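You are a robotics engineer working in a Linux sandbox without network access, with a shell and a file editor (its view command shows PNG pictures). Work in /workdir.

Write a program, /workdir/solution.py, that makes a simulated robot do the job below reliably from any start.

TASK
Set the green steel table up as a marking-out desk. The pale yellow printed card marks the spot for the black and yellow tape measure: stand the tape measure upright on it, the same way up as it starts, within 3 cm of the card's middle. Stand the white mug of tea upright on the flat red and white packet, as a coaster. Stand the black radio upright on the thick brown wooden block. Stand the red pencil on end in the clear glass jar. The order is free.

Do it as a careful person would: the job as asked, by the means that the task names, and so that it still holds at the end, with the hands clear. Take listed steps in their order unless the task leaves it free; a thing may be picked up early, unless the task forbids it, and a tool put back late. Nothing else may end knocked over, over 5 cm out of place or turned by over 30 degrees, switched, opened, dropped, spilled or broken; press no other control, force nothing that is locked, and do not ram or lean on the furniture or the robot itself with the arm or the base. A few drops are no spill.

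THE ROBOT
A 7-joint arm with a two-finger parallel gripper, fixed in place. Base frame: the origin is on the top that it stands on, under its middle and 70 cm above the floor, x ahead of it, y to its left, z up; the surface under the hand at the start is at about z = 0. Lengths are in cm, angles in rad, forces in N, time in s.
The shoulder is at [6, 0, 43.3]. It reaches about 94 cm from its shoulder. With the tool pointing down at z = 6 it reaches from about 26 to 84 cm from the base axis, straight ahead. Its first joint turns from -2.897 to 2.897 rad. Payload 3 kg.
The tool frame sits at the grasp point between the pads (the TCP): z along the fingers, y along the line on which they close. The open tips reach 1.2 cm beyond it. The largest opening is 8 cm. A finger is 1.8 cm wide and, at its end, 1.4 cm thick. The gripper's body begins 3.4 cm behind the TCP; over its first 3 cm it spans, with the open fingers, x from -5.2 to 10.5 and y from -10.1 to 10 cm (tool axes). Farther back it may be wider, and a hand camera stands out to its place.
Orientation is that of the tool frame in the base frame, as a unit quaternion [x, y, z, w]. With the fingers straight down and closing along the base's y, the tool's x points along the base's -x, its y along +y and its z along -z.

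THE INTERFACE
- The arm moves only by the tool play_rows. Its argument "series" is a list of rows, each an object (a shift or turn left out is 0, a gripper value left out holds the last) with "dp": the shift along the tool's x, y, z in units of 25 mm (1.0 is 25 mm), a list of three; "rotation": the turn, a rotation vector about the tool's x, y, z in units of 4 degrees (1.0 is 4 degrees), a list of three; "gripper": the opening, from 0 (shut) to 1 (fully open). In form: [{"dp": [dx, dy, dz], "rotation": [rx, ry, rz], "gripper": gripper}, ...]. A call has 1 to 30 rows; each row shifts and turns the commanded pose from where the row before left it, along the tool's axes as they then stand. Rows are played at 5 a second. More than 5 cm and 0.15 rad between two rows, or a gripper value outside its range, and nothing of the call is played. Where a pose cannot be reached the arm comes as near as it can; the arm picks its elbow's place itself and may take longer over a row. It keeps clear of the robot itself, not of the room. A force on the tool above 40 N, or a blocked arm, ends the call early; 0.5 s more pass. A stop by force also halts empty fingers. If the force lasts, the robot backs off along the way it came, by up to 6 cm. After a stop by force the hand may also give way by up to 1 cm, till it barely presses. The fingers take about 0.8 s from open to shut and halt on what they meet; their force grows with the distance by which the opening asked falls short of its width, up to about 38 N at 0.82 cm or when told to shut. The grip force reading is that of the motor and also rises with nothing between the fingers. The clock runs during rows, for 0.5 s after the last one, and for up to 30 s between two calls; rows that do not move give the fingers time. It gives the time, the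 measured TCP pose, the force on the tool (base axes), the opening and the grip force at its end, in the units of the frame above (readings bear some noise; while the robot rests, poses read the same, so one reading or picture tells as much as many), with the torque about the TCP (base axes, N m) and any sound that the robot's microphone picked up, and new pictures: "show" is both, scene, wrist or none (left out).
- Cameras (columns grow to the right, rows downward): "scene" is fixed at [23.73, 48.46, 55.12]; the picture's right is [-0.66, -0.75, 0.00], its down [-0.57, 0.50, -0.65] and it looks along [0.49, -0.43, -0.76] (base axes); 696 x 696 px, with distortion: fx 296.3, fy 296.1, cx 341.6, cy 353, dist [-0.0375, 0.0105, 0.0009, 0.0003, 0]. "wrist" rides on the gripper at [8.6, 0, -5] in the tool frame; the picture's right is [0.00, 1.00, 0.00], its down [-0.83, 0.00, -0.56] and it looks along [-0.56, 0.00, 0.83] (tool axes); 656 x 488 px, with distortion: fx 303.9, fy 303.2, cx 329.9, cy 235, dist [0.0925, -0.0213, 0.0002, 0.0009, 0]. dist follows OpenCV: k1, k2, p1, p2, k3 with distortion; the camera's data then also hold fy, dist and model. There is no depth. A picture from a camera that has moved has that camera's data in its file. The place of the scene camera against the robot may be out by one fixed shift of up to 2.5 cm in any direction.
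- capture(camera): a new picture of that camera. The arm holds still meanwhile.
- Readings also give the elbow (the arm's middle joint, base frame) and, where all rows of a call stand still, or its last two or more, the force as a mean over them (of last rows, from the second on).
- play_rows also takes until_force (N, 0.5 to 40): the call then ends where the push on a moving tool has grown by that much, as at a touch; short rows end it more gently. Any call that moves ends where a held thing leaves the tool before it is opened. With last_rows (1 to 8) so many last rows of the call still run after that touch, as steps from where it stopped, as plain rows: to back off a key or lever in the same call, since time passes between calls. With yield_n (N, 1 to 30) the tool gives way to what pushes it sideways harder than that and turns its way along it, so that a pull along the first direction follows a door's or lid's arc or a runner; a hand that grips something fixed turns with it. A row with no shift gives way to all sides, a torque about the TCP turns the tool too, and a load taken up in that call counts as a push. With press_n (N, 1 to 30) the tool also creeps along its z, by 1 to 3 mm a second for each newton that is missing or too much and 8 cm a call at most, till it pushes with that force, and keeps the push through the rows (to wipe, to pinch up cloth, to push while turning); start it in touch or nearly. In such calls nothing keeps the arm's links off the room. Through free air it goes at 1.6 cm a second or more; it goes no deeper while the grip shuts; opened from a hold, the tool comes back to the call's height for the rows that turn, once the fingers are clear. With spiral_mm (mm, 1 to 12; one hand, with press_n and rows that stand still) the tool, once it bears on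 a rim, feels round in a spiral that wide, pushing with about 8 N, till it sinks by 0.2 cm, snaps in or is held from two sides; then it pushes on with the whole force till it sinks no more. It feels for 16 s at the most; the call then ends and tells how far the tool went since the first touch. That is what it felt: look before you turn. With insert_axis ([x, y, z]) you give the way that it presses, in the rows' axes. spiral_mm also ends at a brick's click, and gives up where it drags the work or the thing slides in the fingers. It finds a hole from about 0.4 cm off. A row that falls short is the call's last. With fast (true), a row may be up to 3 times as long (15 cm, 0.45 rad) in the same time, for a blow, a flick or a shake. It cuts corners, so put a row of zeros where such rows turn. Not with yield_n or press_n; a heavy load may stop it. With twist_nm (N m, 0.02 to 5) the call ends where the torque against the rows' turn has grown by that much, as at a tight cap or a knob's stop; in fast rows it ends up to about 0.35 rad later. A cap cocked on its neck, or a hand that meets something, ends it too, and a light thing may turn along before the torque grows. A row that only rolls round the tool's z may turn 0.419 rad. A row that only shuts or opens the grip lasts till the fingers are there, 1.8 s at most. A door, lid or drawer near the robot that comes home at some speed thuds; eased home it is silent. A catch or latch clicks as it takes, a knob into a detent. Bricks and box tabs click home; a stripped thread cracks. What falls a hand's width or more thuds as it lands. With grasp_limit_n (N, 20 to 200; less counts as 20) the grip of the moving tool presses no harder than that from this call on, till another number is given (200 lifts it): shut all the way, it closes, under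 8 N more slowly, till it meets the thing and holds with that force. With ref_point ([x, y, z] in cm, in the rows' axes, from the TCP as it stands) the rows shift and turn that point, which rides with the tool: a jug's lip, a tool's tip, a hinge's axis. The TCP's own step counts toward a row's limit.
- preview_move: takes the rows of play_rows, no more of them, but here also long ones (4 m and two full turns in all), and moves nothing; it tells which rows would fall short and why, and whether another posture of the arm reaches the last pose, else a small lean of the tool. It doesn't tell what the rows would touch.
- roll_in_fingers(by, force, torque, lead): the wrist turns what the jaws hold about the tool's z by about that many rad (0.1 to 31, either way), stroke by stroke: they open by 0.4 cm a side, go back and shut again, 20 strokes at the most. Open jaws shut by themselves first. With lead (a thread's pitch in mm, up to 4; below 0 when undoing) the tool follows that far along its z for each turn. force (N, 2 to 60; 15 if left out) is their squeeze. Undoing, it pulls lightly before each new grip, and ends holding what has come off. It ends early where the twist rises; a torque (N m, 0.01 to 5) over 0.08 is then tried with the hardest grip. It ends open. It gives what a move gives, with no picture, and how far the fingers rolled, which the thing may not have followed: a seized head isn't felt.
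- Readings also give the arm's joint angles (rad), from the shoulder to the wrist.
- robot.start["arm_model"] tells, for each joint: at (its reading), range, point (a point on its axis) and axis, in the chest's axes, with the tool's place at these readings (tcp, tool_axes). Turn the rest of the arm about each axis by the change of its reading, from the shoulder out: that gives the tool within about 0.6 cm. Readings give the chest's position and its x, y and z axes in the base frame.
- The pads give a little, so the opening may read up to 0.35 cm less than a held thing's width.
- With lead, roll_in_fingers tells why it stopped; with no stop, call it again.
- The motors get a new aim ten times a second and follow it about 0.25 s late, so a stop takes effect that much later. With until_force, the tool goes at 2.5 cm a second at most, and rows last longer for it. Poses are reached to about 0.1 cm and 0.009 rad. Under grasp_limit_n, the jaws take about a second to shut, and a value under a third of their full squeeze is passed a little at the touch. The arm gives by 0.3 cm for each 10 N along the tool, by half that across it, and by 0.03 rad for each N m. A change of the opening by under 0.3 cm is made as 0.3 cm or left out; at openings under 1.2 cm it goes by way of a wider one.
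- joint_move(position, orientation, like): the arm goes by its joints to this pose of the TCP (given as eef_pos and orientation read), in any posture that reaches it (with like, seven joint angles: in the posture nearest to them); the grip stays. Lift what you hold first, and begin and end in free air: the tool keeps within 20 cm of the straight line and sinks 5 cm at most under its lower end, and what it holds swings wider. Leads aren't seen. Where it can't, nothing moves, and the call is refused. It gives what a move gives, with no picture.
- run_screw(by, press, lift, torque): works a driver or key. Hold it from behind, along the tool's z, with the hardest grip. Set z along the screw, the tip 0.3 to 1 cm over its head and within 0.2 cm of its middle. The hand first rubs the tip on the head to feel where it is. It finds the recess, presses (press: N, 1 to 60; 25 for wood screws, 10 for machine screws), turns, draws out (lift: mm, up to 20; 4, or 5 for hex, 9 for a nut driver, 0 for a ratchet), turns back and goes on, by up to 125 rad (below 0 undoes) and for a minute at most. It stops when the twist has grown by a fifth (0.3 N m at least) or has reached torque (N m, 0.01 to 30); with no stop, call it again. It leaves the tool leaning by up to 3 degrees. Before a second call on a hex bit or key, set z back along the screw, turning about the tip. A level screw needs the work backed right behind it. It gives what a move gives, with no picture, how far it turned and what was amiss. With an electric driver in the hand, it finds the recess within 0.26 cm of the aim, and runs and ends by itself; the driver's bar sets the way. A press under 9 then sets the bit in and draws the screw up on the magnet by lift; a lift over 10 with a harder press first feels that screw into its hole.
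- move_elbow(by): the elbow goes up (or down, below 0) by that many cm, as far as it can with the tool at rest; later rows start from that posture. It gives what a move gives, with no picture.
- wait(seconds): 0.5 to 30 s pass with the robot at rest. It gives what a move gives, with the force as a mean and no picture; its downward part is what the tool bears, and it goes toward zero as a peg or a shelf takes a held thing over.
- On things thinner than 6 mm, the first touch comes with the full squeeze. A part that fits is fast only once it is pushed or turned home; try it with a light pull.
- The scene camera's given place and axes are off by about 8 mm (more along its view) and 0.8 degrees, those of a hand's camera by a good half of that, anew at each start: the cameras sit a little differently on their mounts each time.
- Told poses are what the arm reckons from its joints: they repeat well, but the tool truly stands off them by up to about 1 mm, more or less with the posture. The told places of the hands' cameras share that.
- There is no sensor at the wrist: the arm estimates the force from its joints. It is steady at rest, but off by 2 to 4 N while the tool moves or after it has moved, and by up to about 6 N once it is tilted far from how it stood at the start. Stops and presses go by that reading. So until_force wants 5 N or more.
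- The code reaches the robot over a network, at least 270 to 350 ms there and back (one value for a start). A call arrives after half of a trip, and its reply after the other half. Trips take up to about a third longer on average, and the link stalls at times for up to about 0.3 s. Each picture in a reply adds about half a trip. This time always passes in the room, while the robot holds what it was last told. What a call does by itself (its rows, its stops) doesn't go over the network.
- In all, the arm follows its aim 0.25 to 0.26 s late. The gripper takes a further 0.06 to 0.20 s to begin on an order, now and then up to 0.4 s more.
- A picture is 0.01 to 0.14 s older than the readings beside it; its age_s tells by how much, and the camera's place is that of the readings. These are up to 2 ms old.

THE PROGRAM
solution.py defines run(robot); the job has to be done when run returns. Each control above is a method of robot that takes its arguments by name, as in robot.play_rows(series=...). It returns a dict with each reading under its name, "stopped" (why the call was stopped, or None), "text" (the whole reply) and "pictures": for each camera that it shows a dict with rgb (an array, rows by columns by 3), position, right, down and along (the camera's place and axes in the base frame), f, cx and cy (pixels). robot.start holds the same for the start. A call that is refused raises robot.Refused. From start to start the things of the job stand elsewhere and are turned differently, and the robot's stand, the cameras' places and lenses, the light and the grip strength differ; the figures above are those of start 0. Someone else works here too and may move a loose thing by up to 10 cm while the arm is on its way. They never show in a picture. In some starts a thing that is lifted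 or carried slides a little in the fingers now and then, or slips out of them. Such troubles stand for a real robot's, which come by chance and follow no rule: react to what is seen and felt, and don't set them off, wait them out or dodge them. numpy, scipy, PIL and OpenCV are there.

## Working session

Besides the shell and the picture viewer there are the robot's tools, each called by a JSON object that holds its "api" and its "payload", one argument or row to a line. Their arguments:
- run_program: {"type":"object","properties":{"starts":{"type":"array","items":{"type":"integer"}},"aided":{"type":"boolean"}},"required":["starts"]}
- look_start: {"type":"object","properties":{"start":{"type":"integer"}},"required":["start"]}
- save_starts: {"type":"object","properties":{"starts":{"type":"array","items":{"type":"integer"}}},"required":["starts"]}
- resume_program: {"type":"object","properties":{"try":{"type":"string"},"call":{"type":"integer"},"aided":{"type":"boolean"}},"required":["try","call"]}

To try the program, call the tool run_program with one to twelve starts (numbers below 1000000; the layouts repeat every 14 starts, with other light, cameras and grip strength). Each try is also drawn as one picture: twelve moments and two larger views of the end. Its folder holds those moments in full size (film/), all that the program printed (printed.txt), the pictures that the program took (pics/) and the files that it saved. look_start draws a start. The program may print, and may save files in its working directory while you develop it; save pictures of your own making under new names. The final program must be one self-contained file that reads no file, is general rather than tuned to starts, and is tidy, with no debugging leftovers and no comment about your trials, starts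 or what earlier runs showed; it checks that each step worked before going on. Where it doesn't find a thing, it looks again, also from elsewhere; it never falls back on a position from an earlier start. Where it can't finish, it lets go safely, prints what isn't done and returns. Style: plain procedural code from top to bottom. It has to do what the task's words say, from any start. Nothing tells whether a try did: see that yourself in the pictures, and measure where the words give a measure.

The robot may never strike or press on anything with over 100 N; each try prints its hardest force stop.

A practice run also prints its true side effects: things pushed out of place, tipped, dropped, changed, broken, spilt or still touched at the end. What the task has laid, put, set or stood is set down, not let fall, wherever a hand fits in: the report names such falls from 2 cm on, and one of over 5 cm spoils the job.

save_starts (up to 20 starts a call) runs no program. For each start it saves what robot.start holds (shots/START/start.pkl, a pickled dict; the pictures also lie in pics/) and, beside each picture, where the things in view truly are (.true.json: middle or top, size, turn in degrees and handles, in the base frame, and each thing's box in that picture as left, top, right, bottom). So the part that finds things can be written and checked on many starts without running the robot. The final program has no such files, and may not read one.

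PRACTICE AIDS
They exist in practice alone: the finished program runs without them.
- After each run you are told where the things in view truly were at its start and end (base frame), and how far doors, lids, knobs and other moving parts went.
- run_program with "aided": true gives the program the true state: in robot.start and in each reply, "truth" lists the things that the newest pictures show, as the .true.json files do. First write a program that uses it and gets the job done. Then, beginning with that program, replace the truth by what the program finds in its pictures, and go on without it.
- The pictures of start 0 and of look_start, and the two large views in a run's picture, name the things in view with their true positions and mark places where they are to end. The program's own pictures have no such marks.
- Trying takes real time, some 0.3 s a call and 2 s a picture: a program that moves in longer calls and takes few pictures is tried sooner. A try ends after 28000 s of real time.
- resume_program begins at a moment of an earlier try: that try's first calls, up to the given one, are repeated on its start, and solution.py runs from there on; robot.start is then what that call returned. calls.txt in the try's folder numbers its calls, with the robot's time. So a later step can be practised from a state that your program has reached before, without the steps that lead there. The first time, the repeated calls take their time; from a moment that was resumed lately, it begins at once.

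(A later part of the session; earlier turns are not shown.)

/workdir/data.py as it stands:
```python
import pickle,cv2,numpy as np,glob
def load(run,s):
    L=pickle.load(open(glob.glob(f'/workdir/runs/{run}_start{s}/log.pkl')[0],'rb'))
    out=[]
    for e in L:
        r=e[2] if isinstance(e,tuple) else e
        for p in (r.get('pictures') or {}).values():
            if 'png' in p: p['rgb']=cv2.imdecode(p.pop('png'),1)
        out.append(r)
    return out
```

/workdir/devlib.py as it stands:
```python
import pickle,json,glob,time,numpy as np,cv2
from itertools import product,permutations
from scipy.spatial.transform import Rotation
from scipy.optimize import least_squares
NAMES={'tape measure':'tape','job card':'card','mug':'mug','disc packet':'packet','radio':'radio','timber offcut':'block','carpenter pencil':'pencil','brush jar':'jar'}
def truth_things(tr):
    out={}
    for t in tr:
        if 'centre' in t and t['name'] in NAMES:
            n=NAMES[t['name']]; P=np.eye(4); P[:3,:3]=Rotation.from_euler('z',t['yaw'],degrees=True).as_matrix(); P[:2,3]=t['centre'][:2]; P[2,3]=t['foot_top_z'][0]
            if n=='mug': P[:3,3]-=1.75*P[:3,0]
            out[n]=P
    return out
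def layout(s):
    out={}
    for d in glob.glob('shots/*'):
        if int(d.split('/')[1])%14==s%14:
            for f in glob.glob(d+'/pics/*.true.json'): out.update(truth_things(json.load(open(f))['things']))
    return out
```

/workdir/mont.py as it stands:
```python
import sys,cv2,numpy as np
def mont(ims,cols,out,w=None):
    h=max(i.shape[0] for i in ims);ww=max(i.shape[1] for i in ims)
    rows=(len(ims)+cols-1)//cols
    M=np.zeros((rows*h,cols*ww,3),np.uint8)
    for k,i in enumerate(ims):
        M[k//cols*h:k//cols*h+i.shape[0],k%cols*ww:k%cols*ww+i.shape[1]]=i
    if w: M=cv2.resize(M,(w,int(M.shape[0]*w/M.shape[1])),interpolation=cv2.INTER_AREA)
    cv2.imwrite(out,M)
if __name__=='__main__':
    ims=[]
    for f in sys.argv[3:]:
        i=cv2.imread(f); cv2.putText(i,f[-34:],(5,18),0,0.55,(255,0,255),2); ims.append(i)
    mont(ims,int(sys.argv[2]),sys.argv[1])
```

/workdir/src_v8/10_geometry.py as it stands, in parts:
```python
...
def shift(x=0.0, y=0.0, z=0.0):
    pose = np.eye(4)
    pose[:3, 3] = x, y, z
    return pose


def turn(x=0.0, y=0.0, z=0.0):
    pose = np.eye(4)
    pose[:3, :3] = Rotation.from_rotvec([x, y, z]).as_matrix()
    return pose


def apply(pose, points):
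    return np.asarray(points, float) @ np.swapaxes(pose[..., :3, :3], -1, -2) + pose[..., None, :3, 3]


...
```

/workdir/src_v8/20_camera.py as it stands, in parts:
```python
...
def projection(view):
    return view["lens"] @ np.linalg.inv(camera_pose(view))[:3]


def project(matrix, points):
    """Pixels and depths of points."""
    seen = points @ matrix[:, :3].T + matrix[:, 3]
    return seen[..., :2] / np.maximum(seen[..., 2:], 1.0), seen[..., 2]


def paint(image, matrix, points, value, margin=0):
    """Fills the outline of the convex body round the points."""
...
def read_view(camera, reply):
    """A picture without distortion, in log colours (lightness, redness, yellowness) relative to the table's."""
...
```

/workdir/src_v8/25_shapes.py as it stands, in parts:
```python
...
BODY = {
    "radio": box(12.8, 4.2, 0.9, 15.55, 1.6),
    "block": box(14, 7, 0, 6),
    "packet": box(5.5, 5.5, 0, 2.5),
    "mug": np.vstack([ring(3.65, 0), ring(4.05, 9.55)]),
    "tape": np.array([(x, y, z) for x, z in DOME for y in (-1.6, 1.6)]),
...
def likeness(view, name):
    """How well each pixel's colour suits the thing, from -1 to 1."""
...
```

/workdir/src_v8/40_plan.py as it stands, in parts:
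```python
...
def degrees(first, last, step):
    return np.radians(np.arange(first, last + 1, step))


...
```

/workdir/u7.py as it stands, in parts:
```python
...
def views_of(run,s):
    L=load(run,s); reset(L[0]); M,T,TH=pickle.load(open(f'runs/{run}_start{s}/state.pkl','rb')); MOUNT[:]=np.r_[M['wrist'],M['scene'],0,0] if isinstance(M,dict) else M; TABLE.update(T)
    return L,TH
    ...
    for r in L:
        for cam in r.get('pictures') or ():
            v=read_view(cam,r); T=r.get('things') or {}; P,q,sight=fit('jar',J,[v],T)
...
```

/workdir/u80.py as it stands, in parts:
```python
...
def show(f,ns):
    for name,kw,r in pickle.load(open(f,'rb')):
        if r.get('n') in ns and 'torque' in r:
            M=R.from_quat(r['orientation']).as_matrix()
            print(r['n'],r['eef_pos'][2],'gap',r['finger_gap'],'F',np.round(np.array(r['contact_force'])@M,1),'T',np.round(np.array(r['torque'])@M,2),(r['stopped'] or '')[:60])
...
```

View /workdir/runs/044_start302/film.png

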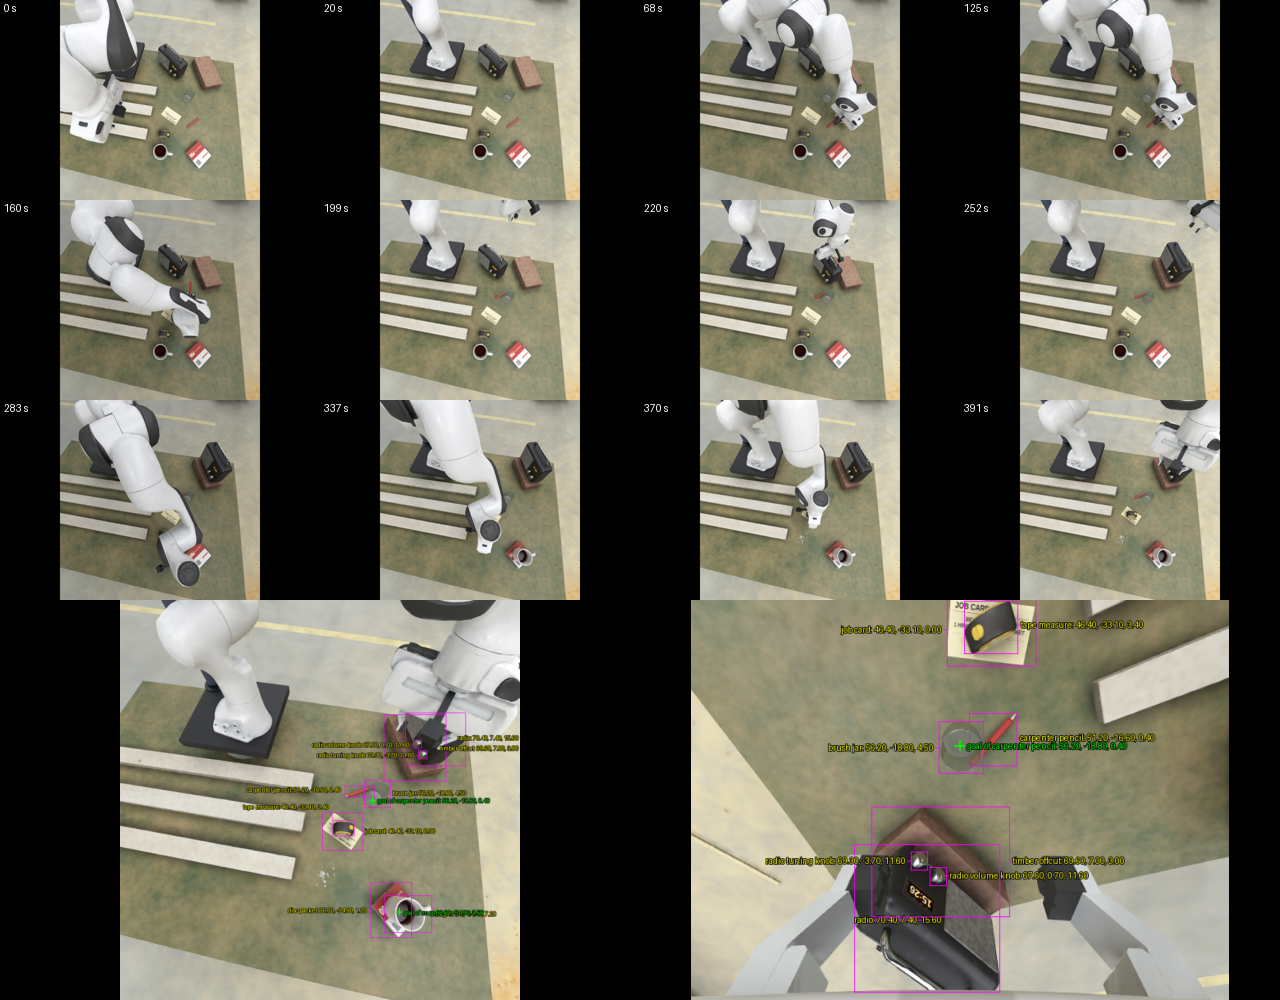

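```bash
cd /workdir; cat > u87.py <<'E'
from u7 import *
run,s=sys.argv[1],int(sys.argv[2])
L,TH=views_of(run,s); o=[]
for r in L:
    if r.get('n') in map(int,sys.argv[3:]):
        T=r['things']
        for cam in sorted(r['pictures'])[::-1]:
            v=read_view(cam,r); im=show(v).copy()
            if cam=='scene':
                px,_=project(projection(v),apply(T['jar'],np.array([[0,0,6.]])))
                c=np.clip(px[0].astype(int),(82,61),(696-82,696-61)); im=cv2.resize(im[c[1]-61:c[1]+61,c[0]-82:c[0]+82],(656,488),interpolation=cv2.INTER_CUBIC)
            cv2.putText(im,'#%d'%r['n'],(5,30),0,1,(0,255,0),2)
            o.append(cv2.resize(im,None,fx=.6,fy=.6))
mont(o,4,'v/a.png')
E
OMP_NUM_THREADS=1 python u87.py 044 302 36 41 44 49
```

```text
(no output)
```

View /workdir/v/a.png

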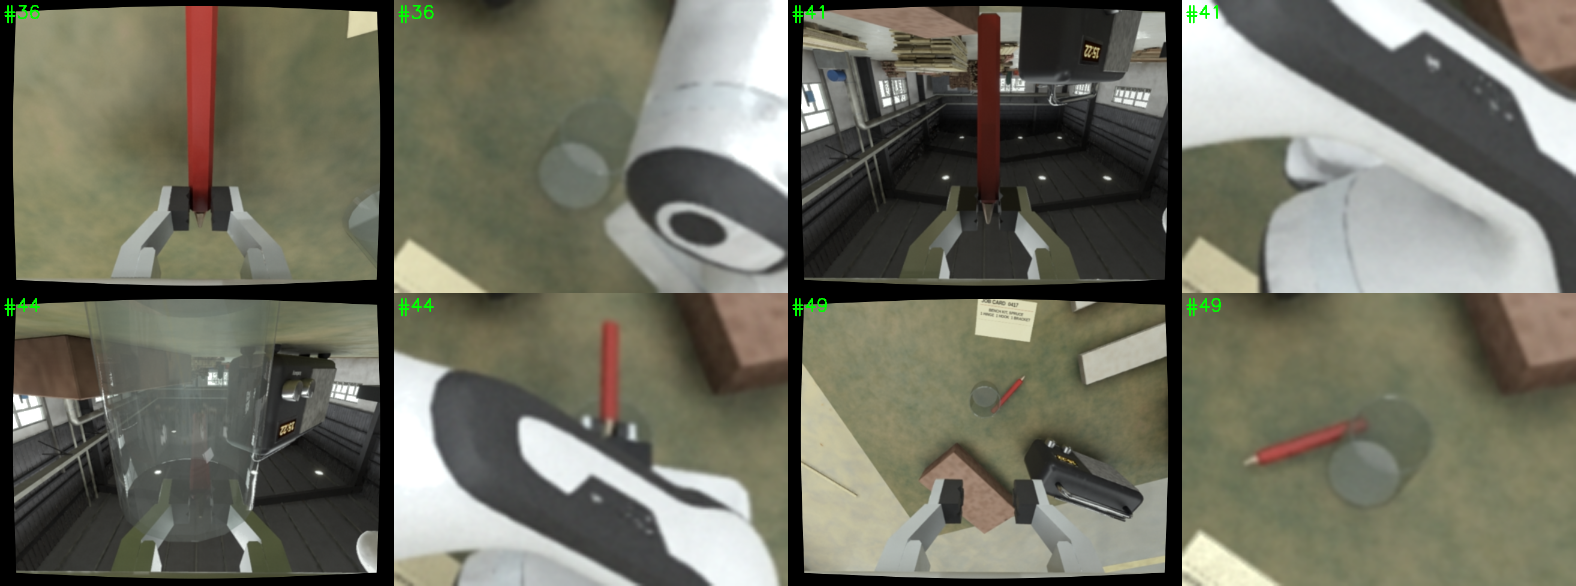

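```bash
cd /workdir; cat > u88.py <<'E'
# pivot of the held pencil, from the wrist view
from u7 import *
import re
def pivots(view,pose,angles):
    tool=view['tool']; sc=[]; ar=[]
    alike=likeness(view,'pencil')*view['free']
    for a in angles:
        P=tool@shift(z=1)@turn(y=a)@shift(z=-1)@np.linalg.inv(tool)@pose
        m=np.zeros(alike.shape,np.uint8); paint(m,projection(view),apply(P,BODY['pencil']),1)
        sc.append((m*alike).sum()); ar.append((m*view['free']).sum())
    return np.array(sc),np.array(ar)
if __name__=='__main__':
  fs=[f for p in ('02[6-9]','03[1-48]','04[0234]') for f in sorted(glob.glob('runs/%s_start*/dev.txt'%p))]
  R=[]; A=degrees(-60,60,2)
  for f in fs[int(sys.argv[1])::2]:
    run,s=re.search(r'(\d+)_start(\d+)',f).groups(); s=int(s)
    L,TH=views_of(run,s); byn={r.get('n'):r for r in L}
    t=open(f).read()
    for m in re.finditer(r'PICK pencil True\n(.*?)CARRY pencil->(\w+) (\w+) dz (\S+)',t,re.S):
        ns=[int(x) for x in re.findall(r'#(\d+) play_ 1 both',m[1])]
        for k,n in enumerate(ns):
            r=byn[n]; v=read_view('wrist',r); P=r['things']['pencil']
            sc,ar=pivots(v,P,A); b=sc.argmax(); loc=np.linalg.inv(v['tool'])@P
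            R.append((run,s,n,len(ns)-k,m[2],m[3],float(m[4]),round(float(abs(P[2,0])),2),round(float(v['tool'][2,3]),1),round(np.degrees(A[b])),round(float(sc[b]/max(ar[b],1)),2),int(ar[b]),round(float(loc[0,3]),1),round(float(loc[2,3]),1)))
  pickle.dump(R,open('v/t%s.pkl'%sys.argv[1],'wb'))
E
cat > u89.py <<'E'
from lib import *
from collections import Counter
R=pickle.load(open('v/t0.pkl','rb'))+pickle.load(open('v/t1.pkl','rb'))
for lab,sel in (('low',lambda x:x[7]<.99 or x[8]<8),('over',lambda x:x[7]>=.99 and x[8]>15),('in',lambda x:x[7]>=.99 and 8<x[8]<15)):
    r=[x for x in R if sel(x)]
    print(lab,len(r),'camera side',Counter(x[12]>0 for x in r),'mean pct',np.percentile([x[10] for x in r],(0,2,10,50)))
    print('  ',sorted(Counter(x[9]*(1 if x[12]>0 else -1) for x in r).items()))
    if lab!='in':
        for x in r:
            if abs(x[9])>5 or x[10]<.6: print('     ',x)
print(np.percentile([x[6] for x in R if x[3]==1 and x[4]=='jar' and x[5]=='True'],(0,1,2,5,50,95,100)))
E
export OMP_NUM_THREADS=1; time (python u88.py 0 & python u88.py 1; wait); python u89.py | cut -c1-250 | head -90
```

```text
low 149 camera side Counter({True: 75, False: 74}) mean pct [-0.33  0.36  0.54  0.88]
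   [(-34, 1), (-10, 3), (-8, 2), (-6, 7), (-4, 17), (-2, 31), (0, 62), (2, 12), (4, 12), (6, 1), (10, 1)]
      ('026', 175, 53, 1, 'None', 'False', -0.9, 0.71, 9.9, -10, 0.81, 14923, 3.9, 3.1)
      ('026', 175, 80, 3, 'jar', 'True', -0.47, 0.1, 4.0, 0, 0.58, 2622, -4.1, 2.7)
      ('027', 177, 23, 4, 'jar', 'True', -0.31, 0.83, 10.8, 0, 0.45, 2569, -4.1, 2.7)
      ('027', 177, 25, 3, 'jar', 'True', -0.31, 0.88, 11.2, 0, 0.44, 2587, -4.1, 2.7)
      ('027', 185, 36, 3, 'jar', 'True', 0.07, 0.77, 10.3, -8, 0.96, 17151, 4.1, 2.7)
      ('028', 189, 53, 3, 'jar', 'True', 0.03, 0.2, 5.0, 6, 0.82, 17845, 4.1, 2.7)
      ('028', 191, 23, 4, 'jar', 'True', -0.2, 0.77, 10.3, 10, 0.49, 1821, -4.1, 2.7)
      ('028', 191, 25, 3, 'jar', 'True', -0.2, 0.88, 11.2, 10, 0.55, 1845, -4.1, 2.7)
      ('029', 10, 56, 3, 'jar', 'True', 0.04, 0.92, 11.2, 6, 0.82, 3435, -4.4, 1.4)
      ('031', 199, 29, 3, 'jar', 'True', -0.03, 0.71, 9.8, -6, 0.92, 16654, 4.1, 2.7)
      ('031', 205, 23, 4, 'jar', 'True', -0.07, 0.83, 10.8, 2, 0.52, 2255, -4.1, 2.7)
      ('031', 205, 25, 3, 'jar', 'True', -0.07, 0.88, 11.2, 2, 0.59, 2244, -4.1, 2.7)
      ('033', 218, 23, 3, 'jar', 'True', -0.01, 0.1, 4.0, -6, 0.94, 14189, 4.1, 2.7)
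      ('033', 220, 77, 3, 'jar', 'True', -0.15, 0.92, 11.5, 0, 0.55, 2436, -4.1, 2.7)
      ('033', 226, 175, 1, 'None', 'True', 0.27, 0.0, 2.1, 34, -0.33, 89, 0.0, 1.8)
      ('038', 247, 23, 3, 'jar', 'True', -0.08, 0.71, 9.8, 0, 0.42, 2413, -4.1, 2.7)
      ('040', 270, 23, 1, 'jar', 'False', 5.91, 0.2, 5.0, 0, 0.55, 3986, -4.3, 2.3)
      ('029', 13, 33, 3, 'jar', 'True', 0.05, 0.88, 11.2, 6, 0.51, 1921, -4.1, 2.7)
      ('031', 200, 23, 3, 'jar', 'True', -0.1, 0.19, 5.0, 0, 0.55, 2486, -4.2, 2.3)
      ('032', 205, 23, 4, 'jar', 'True', -0.13, 0.83, 10.8, 2, 0.52, 2217, -4.1, 2.7)
      ('032', 205, 25, 3, 'jar', 'True', -0.13, 0.88, 11.2, 2, 0.57, 2233, -4.1, 2.7)
      ('032', 208, 24, 4, 'jar', 'True', -0.03, 0.88, 11.0, 4, 0.59, 3276, -4.3, 1.8)
      ('032', 210, 29, 3, 'jar', 'True', -0.05, 0.71, 9.5, 6, 0.76, 2510, -4.4, 1.4)
      ('033', 219, 25, 4, 'jar', 'True', -0.41, 0.64, 9.2, 0, 0.47, 2595, -4.1, 2.7)
      ('033', 219, 27, 3, 'jar', 'True', -0.41, 0.71, 9.8, 0, 0.45, 2588, -4.1, 2.7)
      ('034', 229, 25, 3, 'jar', 'True', 0.13, 0.93, 11.4, -6, 0.88, 14457, 4.1, 2.8)
      ('034', 233, 23, 3, 'jar', 'True', -0.15, 0.7, 9.8, 0, 0.27, 2545, -4.1, 2.7)
      ('038', 242, 29, 3, 'jar', 'True', -0.19, 0.19, 5.0, 2, 0.38, 2374, -4.3, 2.3)
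      ('040', 261, 25, 4, 'jar', 'True', -0.18, 0.83, 10.8, 0, 0.35, 2485, -4.1, 2.7)
      ('040', 261, 27, 3, 'jar', 'True', -0.18, 0.88, 11.2, 2, 0.59, 2273, -4.1, 2.7)
      ('042', 273, 52, 3, 'jar', 'True', 0.01, 0.2, 5.0, 10, 0.76, 20190, 4.1, 2.7)
      ('042', 275, 23, 3, 'jar', 'True', -0.31, 0.71, 9.8, 0, 0.36, 2505, -4.1, 2.7)
      ('043', 285, 25, 3, 'jar', 'True', 0.08, 0.92, 11.5, -6, 0.91, 15018, 4.1, 2.7)
      ('043', 289, 23, 4, 'jar', 'True', -0.39, 0.83, 10.8, 2, 0.54, 2170, -4.1, 2.7)
      ('044', 299, 27, 3, 'jar', 'True', 0.15, 0.92, 11.4, -8, 0.84, 15772, 4.1, 2.7)
      ('044', 303, 23, 4, 'jar', 'True', -0.17, 0.77, 10.3, 0, 0.44, 1939, -4.1, 2.7)
      ('044', 303, 25, 3, 'jar', 'True', -0.17, 0.88, 11.2, 0, 0.54, 1960, -4.1, 2.7)
over 137 camera side Counter({True: 75, False: 62}) mean pct [0.51 0.62 0.7  0.87]
   [(-18, 1), (-16, 1), (-12, 1), (-10, 4), (-8, 7), (-6, 15), (-4, 8), (-2, 45), (0, 36), (2, 12), (4, 6), (6, 1)]
      ('027', 183, 29, 2, 'jar', 'True', 0.66, 1.0, 21.1, -6, 0.95, 15648, 4.1, 2.7)
      ('027', 185, 40, 2, 'jar', 'True', 0.07, 1.0, 21.1, -10, 0.94, 16931, 4.1, 2.7)
      ('028', 191, 29, 2, 'jar', 'True', -0.2, 1.0, 21.2, 10, 0.72, 1877, -4.1, 2.7)
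      ('029', 10, 60, 2, 'jar', 'True', 0.04, 1.0, 21.0, 6, 0.92, 3467, -4.4, 1.4)
      ('031', 197, 31, 2, 'jar', 'True', 0.64, 1.0, 21.1, -6, 0.93, 14842, 4.1, 2.7)
      ('031', 199, 33, 2, 'jar', 'True', -0.03, 1.0, 21.2, -8, 0.93, 16397, 4.1, 2.7)
      ('033', 218, 28, 2, 'jar', 'True', -0.01, 1.0, 21.2, -8, 0.87, 13699, 4.1, 2.7)
      ('033', 226, 197, 2, 'jar', 'True', 0.34, 1.0, 21.3, 18, 0.51, 1784, -3.9, 3.1)
      ('034', 238, 33, 2, 'jar', 'True', 0.31, 1.0, 21.1, -10, 0.91, 15972, 4.1, 2.7)
      ('040', 266, 33, 2, 'jar', 'True', -0.06, 1.0, 21.2, -6, 0.65, 15263, 4.1, 2.7)
      ('042', 274, 28, 2, 'jar', 'True', -0.02, 1.0, 21.2, -12, 0.92, 14992, 4.1, 2.7)
      ('043', 288, 43, 2, 'jar', 'True', 0.01, 1.0, 21.2, -6, 0.94, 15776, 4.1, 2.7)
      ('043', 294, 43, 2, 'jar', 'True', 0.08, 1.0, 21.3, -6, 0.94, 16175, 3.9, 3.1)
      ('044', 302, 41, 2, 'jar', 'True', -0.85, 1.0, 21.1, -16, 0.81, 12676, 4.1, 2.7)
      ('026', 168, 33, 2, 'jar', 'True', 0.14, 1.0, 21.1, -6, 0.84, 15584, 4.1, 2.7)
      ('026', 174, 35, 2, 'jar', 'True', 0.25, 1.0, 21.1, -8, 0.94, 18584, 4.1, 2.7)
      ('029', 1, 29, 2, 'jar', 'True', 0.64, 1.0, 21.1, -6, 0.94, 18995, 4.1, 2.7)
      ('029', 13, 37, 2, 'jar', 'True', 0.05, 1.0, 21.1, 6, 0.6, 1913, -4.1, 2.7)
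      ('031', 200, 28, 2, 'jar', 'True', -0.1, 1.0, 21.1, 6, 0.69, 1957, -4.2, 2.3)
      ('031', 204, 28, 2, 'jar', 'True', 0.19, 1.0, 21.1, -8, 0.91, 15584, 4.1, 2.7)
      ('032', 208, 30, 2, 'jar', 'True', -0.03, 1.0, 21.0, 6, 0.74, 3045, -4.3, 1.8)
      ('032', 210, 33, 2, 'jar', 'True', -0.05, 1.0, 20.9, 6, 0.82, 2555, -4.4, 1.4)
      ('034', 229, 29, 2, 'jar', 'True', 0.13, 1.0, 21.1, -6, 0.82, 14586, 4.1, 2.7)
      ('034', 233, 27, 2, 'jar', 'True', -0.15, 1.0, 21.1, 0, 0.57, 2505, -4.1, 2.7)
      ('034', 239, 41, 2, 'jar', 'True', 0.59, 1.0, 21.1, -8, 0.94, 17230, 4.1, 2.7)
      ('042', 273, 57, 2, 'jar', 'True', 0.01, 1.0, 21.1, 6, 0.78, 19382, 4.1, 2.7)
      ('042', 281, 29, 2, 'jar', 'True', 0.63, 1.0, 21.1, -8, 0.94, 15143, 4.1, 2.7)
      ('043', 285, 29, 2, 'jar', 'True', 0.08, 1.0, 21.1, -6, 0.91, 15110, 4.1, 2.7)
      ('043', 287, 61, 2, 'jar', 'True', 0.0, 1.0, 21.2, -10, 0.85, 15557, 4.1, 2.7)
      ('044', 297, 40, 2, 'jar', 'True', 0.12, 1.0, 21.0, -6, 0.93, 15343, 4.2, 2.3)
      ('044', 299, 31, 2, 'jar', 'True', 0.15, 1.0, 21.2, -8, 0.81, 15796, 4.1, 2.7)
in 133 camera side Counter({True: 73, False: 60}) mean pct [-1. -1. -1. -1.]
   [(-60, 2), (-18, 1), (-10, 1), (-6, 4), (-4, 8), (-2, 22), (0, 24), (36, 2), (38, 1), (40, 1), (42, 3), (46, 2), (48, 5), (50, 9), (52, 3), (54, 5), (56, 6), (58, 15), (60, 19)]
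[-0.85 -0.45 -0.4  -0.3  -0.01  0.6   0.66]
real	0m51.918s
user	1m33.709s
sys	0m2.977s
```

```bash
cd /workdir && wc -l src/*.py && cat mk.sh && cat src/00_head.py src/10_geometry.py src/20_camera.py
```

```text
    8 src/00_head.py
   52 src/10_geometry.py
  205 src/20_camera.py
  180 src/25_shapes.py
  163 src/27_track.py
  181 src/30_arm.py
  307 src/40_plan.py
  112 src/50_move.py
   96 src/60_look.py
  258 src/70_job.py
   70 src/aided_main.py
   52 src/dev_log.py
   12 src/x_hang.py
   13 src/x_hop.py
    6 src/x_main.py
    7 src/x_rel.py
    3 src/x_rise.py
   20 src/x_slide.py
 1745 total
#!/bin/bash
cd /workdir/src; P=$(ls [0-8]*.py); [ "$1" = final ] || P="$P dev_log.py"; ../build.sh $P; python3 -m pyflakes ../solution.py 2>/dev/null; python3 -c "import ast;ast.parse(open('../solution.py').read())"; wc -l ../solution.py
"""Sets a table up as a marking-out desk: radio on block, mug on packet, tape measure on card, pencil in jar."""

from itertools import combinations, product

import cv2
import numpy as np
from scipy.optimize import least_squares
from scipy.spatial.transform import Rotation
# ---------------------------------------------------------------------------
# Poses are 4 x 4 matrices; lengths are in cm and angles in rad.
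# ---------------------------------------------------------------------------

def shift(x=0.0, y=0.0, z=0.0):
    pose = np.eye(4)
    pose[:3, 3] = x, y, z
    return pose


def turn(x=0.0, y=0.0, z=0.0):
    pose = np.eye(4)
    pose[:3, :3] = Rotation.from_rotvec([x, y, z]).as_matrix()
    return pose


def apply(pose, points):
    return np.asarray(points, float) @ np.swapaxes(pose[..., :3, :3], -1, -2) + pose[..., None, :3, 3]


def wrap(angle):
    return (angle + np.pi) % (2 * np.pi) - np.pi


def rotation_between(a, b):
    """The rotation vector from pose a to pose b, in a's axes."""
    return Rotation.from_matrix(np.swapaxes(a[..., :3, :3], -1, -2) @ b[..., :3, :3]).as_rotvec()


def near(a, b, distance, angle):
    return np.linalg.norm(a[:3, 3] - b[:3, 3]) < distance and np.linalg.norm(rotation_between(a, b)) < angle


def heading(pose, axis=0):
    return np.arctan2(pose[..., 1, axis], pose[..., 0, axis])


def grounded(pose):
    """The pose of a thing set level on the table under where it is."""
    return shift(*pose[:2, 3]) @ turn(z=heading(pose, 1) - np.pi / 2)


def lattice(xs, ys, zs):
    return np.stack(np.meshgrid(xs, ys, zs, indexing="ij"), -1).reshape(-1, 3).astype(float)


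def ring(size, z, count=24):
    angle = np.arange(count) * 2 * np.pi / count
    return np.stack([size * np.cos(angle), size * np.sin(angle), np.full(count, float(z))], 1)


DOWN = turn(y=np.pi)
# ---------------------------------------------------------------------------
# Pictures, and how the cameras truly sit on their mounts
# ---------------------------------------------------------------------------

# The shift and turn of the hand camera, those of the scene camera, and the reading errors of two wrist joints.
MOUNT = np.zeros(14)

# What is known of the table: its colour to each camera with the weight of that estimate, its outline and its clutter.
TABLE = {}
GREEN_PAINT = np.array([4.8, 0.07, 0.3, 1.0])

# The map of the table: its first corner, its number of cells and their size.
CORNER, CELLS, CELL = np.array([-20.0, -105.0]), (540, 840), 0.25


def mount_effect(camera, pose, reply):
    """The matrix that makes of MOUNT the shift and the turn of this camera, in its own axes."""
    if camera == "scene":
        return np.eye(6, 14, 6)
    _, points, axes = forward(np.array([reply["joint angles"]], float))
    twists = np.array([np.cross(axes[0, 4:6], pose[:3, 3] - points[0, 4]), axes[0, 4:6]]) @ pose[:3, :3]
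    return np.hstack([np.eye(6, 12), np.hstack(twists).T])


def camera_pose(view, mount=MOUNT):
    error = view["effect"] @ mount
    return view["pose"] @ shift(*error[:3]) @ turn(*error[3:])


def projection(view):
    return view["lens"] @ np.linalg.inv(camera_pose(view))[:3]


def project(matrix, points):
    """Pixels and depths of points."""
    seen = points @ matrix[:, :3].T + matrix[:, 3]
    return seen[..., :2] / np.maximum(seen[..., 2:], 1.0), seen[..., 2]


def paint(image, matrix, points, value, margin=0):
    """Fills the outline of the convex body round the points."""
    pixels, depth = project(matrix, points)
    if (depth > 1).sum() > 2:
        hull = cv2.convexHull(np.round(pixels[depth > 1] * 8).astype(np.int32))
        cv2.fillConvexPoly(image, hull, value, shift=3)
        if margin:
            cv2.polylines(image, [hull], True, value, 2 * margin, shift=3)


def robot_bodies(reply, camera):
    """Convex bodies that cover the parts of the robot that the camera may see."""
    tool, gap = tool_pose(reply), reply["finger_gap"]
    finger = [lattice((-0.95, 0.95), (gap / 2, gap / 2 + 1.5), (1.2, -1.5)),
              np.vstack([lattice((-1, 1), (gap / 2, gap / 2 + 1.9), (-1.0,)),
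                         lattice((-1.2, 1.2), (gap / 2, gap / 2 + 3.6), (-3.6,))])]
    bodies = [apply(tool, part * (1, side, 1)) for part in finger for side in (1, -1)]
    if camera == "scene":
        joints = np.array([reply["joint angles"]], float)
        middles, radii = arm_balls(joints)
        middles, radii = [*middles[0], ARM["shoulder"], (6, 0, 10)], [*radii, 11, 10]
        ball = np.vstack([ring(np.cos(angle), np.sin(angle), 10) for angle in np.linspace(-1.3, 1.3, 5)])
        balls = [middle + 1.2 * size * ball for middle, size in zip(middles, radii)]
        bodies += [np.vstack(pair) for pair in zip(balls, balls[1:])] + [apply(tool, PALM * (1.15, 1.15, 1))]
    return bodies


def read_view(camera, reply):
    """A picture without distortion, in log colours (lightness, redness, yellowness) relative to the table's."""
    picture = reply["pictures"][camera]
    lens = np.array([[picture["f"], 0, picture["cx"]], [0, picture.get("fy", picture["f"]), picture["cy"]], [0, 0, 1]])
    pose = shift(*picture["position"])
    pose[:3, :3] = Rotation.from_matrix(np.array([picture["right"], picture["down"], picture["along"]]).T).as_matrix()
    rgb = np.asarray(picture["rgb"], np.float32)
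    maps = cv2.initUndistortRectifyMap(lens, np.array(picture.get("dist", np.zeros(5)), float), None, lens,
                                       rgb.shape[1::-1], cv2.CV_32FC1)
    level = np.log(cv2.remap(cv2.GaussianBlur(rgb, (0, 0), 0.6), *maps, cv2.INTER_LINEAR) + 8)
    colour = level @ np.float32([[1 / 3, 1, 0.5], [1 / 3, -1, 0.5], [1 / 3, 0, -1]])
    # What is burnt out to white is lighter than the picture can tell.
    colour[..., 0] += 2.5 * np.maximum(colour[..., 0] - 5.45, 0)
    free = cv2.erode(cv2.remap(np.ones(rgb.shape[:2], np.uint8), *maps, cv2.INTER_NEAREST), np.ones((3, 3)))
    view = dict(camera=camera, lens=lens, pose=pose, effect=mount_effect(camera, pose, reply), tool=tool_pose(reply))
    for body in robot_bodies(reply, camera):
        paint(free, projection(view), body, 0, 4)
    table = np.zeros_like(free)
    paint(table, projection(view), table_points(), 1)
    samples = colour[::4, ::4][(free & table)[::4, ::4] > 0]
    return dict(view, free=free, colour=colour - table_colour(camera, samples, pose[2, 3]).astype(np.float32))


def table_colour(camera, samples, height):
    """The table's colour in a picture: its hue is a mean over all pictures, its lightness follows the exposure."""
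    known = TABLE[camera]
    colour, hue_spread = known[:3], 0.05 if known[3] > 1 else 0.09
    for _ in range(8):
        weight = np.exp(-0.5 * (((samples - colour) / (0.2, hue_spread, hue_spread)) ** 2).sum(1))
        colour = (weight @ samples + 10 * known[:3]) / (weight.sum() + 10)
    area = weight.sum() * (height / 80) ** 2
    TABLE[camera] = np.append(np.average([known[:3], colour], 0, (known[3], area)), known[3] + area)
    return np.append(colour[0], TABLE[camera][1:3])


def table_points():
    """Points all over the table top, as far as it is known."""
    corners = TABLE["outline"]
    edge = np.vstack([np.linspace(a, b, 12) for a, b in zip(corners, np.roll(corners, 1, 0))])
    middle = corners.mean(0)
    return np.pad(np.vstack([middle + share * (edge - middle) for share in (1, 0.7, 0.4)]), ((0, 0), (0, 1)))


def table_cells(margin):
    """The table top on the map at half its resolution, widened by the margin."""
    cells = np.zeros((CELLS[0] // 2, CELLS[1] // 2), np.uint8)
    corners = ((TABLE["outline"] - CORNER)[:, ::-1] / (2 * CELL)).astype(np.int32)
    cv2.fillConvexPoly(cells, corners, 1)
    cv2.polylines(cells, [corners], True, int(margin > 0), int(abs(margin) / CELL))
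    return cells


def outline_table(views):
    """Outlines the table: the largest patch of its paint, and those nearby that the hand camera saw more than once."""
    sharp = np.array([sharpness(view, 4) > 1 for view in views])
    hits = sharp * [from_above(view, bare_table(view).astype(np.float32), step=4) for view in views]
    seen = sharp * [from_above(view, view["free"].astype(np.float32), step=4) for view in views]
    twice = sum(hit for hit, view in zip(hits, views) if view["camera"] == "wrist") > 1.5
    painted, certain = (cv2.morphologyEx(cells.astype(np.uint8), cv2.MORPH_OPEN, np.ones((5, 5))) for cells in
                        (hits.sum(0) > 0.5 * seen.sum(0) + 0.2, twice & (hits.sum(0) > 0.75 * seen.sum(0))))
    if painted.any():
        parts = cv2.connectedComponents(painted)[1]
        largest = (parts == 1 + np.bincount(parts.ravel())[1:].argmax()).astype(np.uint8)
        cells = np.argwhere(largest | certain & cv2.dilate(largest, np.ones((41, 41))))
        TABLE["outline"] = cv2.convexHull(cell_places(4 * cells).astype(np.float32))[:, 0].astype(float)


def cell_places(cells):
    return CORNER + CELL * np.asarray(cells, float)


def from_above(view, image, height=0.0, step=1):
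    """The image as it falls on the level plane at the given height, in the map's cells (rows x, columns y)."""
    cell = CELL * step
    plane = np.array([[0, cell, CORNER[0]], [cell, 0, CORNER[1]], [0, 0, height], [0, 0, 1]])
    matrix, size = projection(view) @ plane, (CELLS[1] // step, CELLS[0] // step)
    flat = cv2.warpPerspective(image, matrix, size, flags=cv2.INTER_LINEAR | cv2.WARP_INVERSE_MAP)
    flat[matrix[2, 0] * np.arange(size[0]) + matrix[2, 1] * np.arange(size[1])[:, None] + matrix[2, 2] < 2] = 0
    return flat


def sharpness(view, step=1):
    """For each cell of the map, about how many pixels the view spends on a centimetre there."""
    eye = camera_pose(view)[:3, 3]
    x, y = (CORNER[k] + CELL * step * np.arange(CELLS[k] // step, dtype=np.float32) - eye[k] for k in (0, 1))
    return (view["lens"][0, 0] * eye[2] / (x[:, None] ** 2 + y ** 2 + eye[2] ** 2)).astype(np.float32)


def bare_table(view):
    """Where the picture shows the table's paint."""
    alike = ((view["colour"] / np.float32([0.16, 0.07, 0.055])) ** 2).sum(2) < 7
    return cv2.medianBlur((alike & (view["free"] > 0)).astype(np.uint8), 5)


def blotches(view):
    """The fine pattern of the table's paint from above, and where it is seen."""
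    seen = from_above(view, cv2.erode(bare_table(view), np.ones((5, 5))).astype(np.float32)) > 0.99
    seen = (seen & (sharpness(view) > 1.7)).astype(np.float32)
    flat = from_above(view, view["colour"] @ np.float32([0.5, 1, 0])) * seen
    fine, coarse = (cv2.GaussianBlur(flat, (0, 0), size) / (cv2.GaussianBlur(seen, (0, 0), size) + 1e-3)
                    for size in (1, 6))
    return (fine - coarse) * seen, seen


def match_blotches(first, second, search, half=14):
    """Pairs of places at which two views show the same patch of the table."""
    both = cv2.blur(first[1] * second[1], (2 * half + 1, 2 * half + 1), borderType=cv2.BORDER_CONSTANT)
    wide, pairs = half + search, []
    for i, j in np.argwhere(both[wide:-wide:half, wide:-wide:half] > 0.97) * half + wide:
        alike = cv2.matchTemplate(second[0][i - wide:i + wide + 1, j - wide:j + wide + 1],
                                  first[0][i - half:i + half + 1, j - half:j + half + 1], cv2.TM_CCOEFF_NORMED)
        a, b = np.unravel_index(alike.argmax(), alike.shape)
        if alike[a, b] > 0.72 and 0 < a < 2 * search and 0 < b < 2 * search:
            finer = [(low - high) / (2 * (low + high - 2 * top) - 1e-9)
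                     for low, top, high in (alike[a - 1:a + 2, b], alike[a, b - 1:b + 2])]
            pairs.append([(i, j), (i + a - search + finer[0], j + b - search + finer[1])])
    return cell_places(np.reshape(pairs, (-1, 2, 2)))


def calibrate(views):
    """Corrects the cameras' mounts so that all views agree on the blotches of the table's paint."""
    for search in (18, 8):
        flats, poses, links = [blotches(view) for view in views], [camera_pose(view) for view in views], []
        for i, j in combinations(range(len(views)), 2):
            if "wrist" in (views[i]["camera"], views[j]["camera"]):
                places = np.pad(match_blotches(flats[i], flats[j], search), ((0, 0), (0, 0), (0, 1)))
                links.append([(k, apply(np.linalg.inv(poses[k]), places[:, side])) for side, k in enumerate((i, j))])

        def mismatch(mount):
            eyes = [camera_pose(view, mount) for view in views]
            errors = [mount * np.repeat([0.1, 5, 0.03, 2, 30], (3, 3, 3, 3, 2))]
            for link in links:
                rays = [(eyes[k][:3, 3], directions @ eyes[k][:3, :3].T) for k, directions in link]
                first, second = (eye[:2] - ray[:, :2] * eye[2] / ray[:, 2:] for eye, ray in rays)
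                errors.append((first - second).ravel())
            return np.concatenate(errors)

        MOUNT[:] = least_squares(mismatch, MOUNT, loss="cauchy", f_scale=search / 60,
                                 x_scale=np.repeat([1, 0.02, 1, 0.02], (3, 3, 3, 5))).x
```

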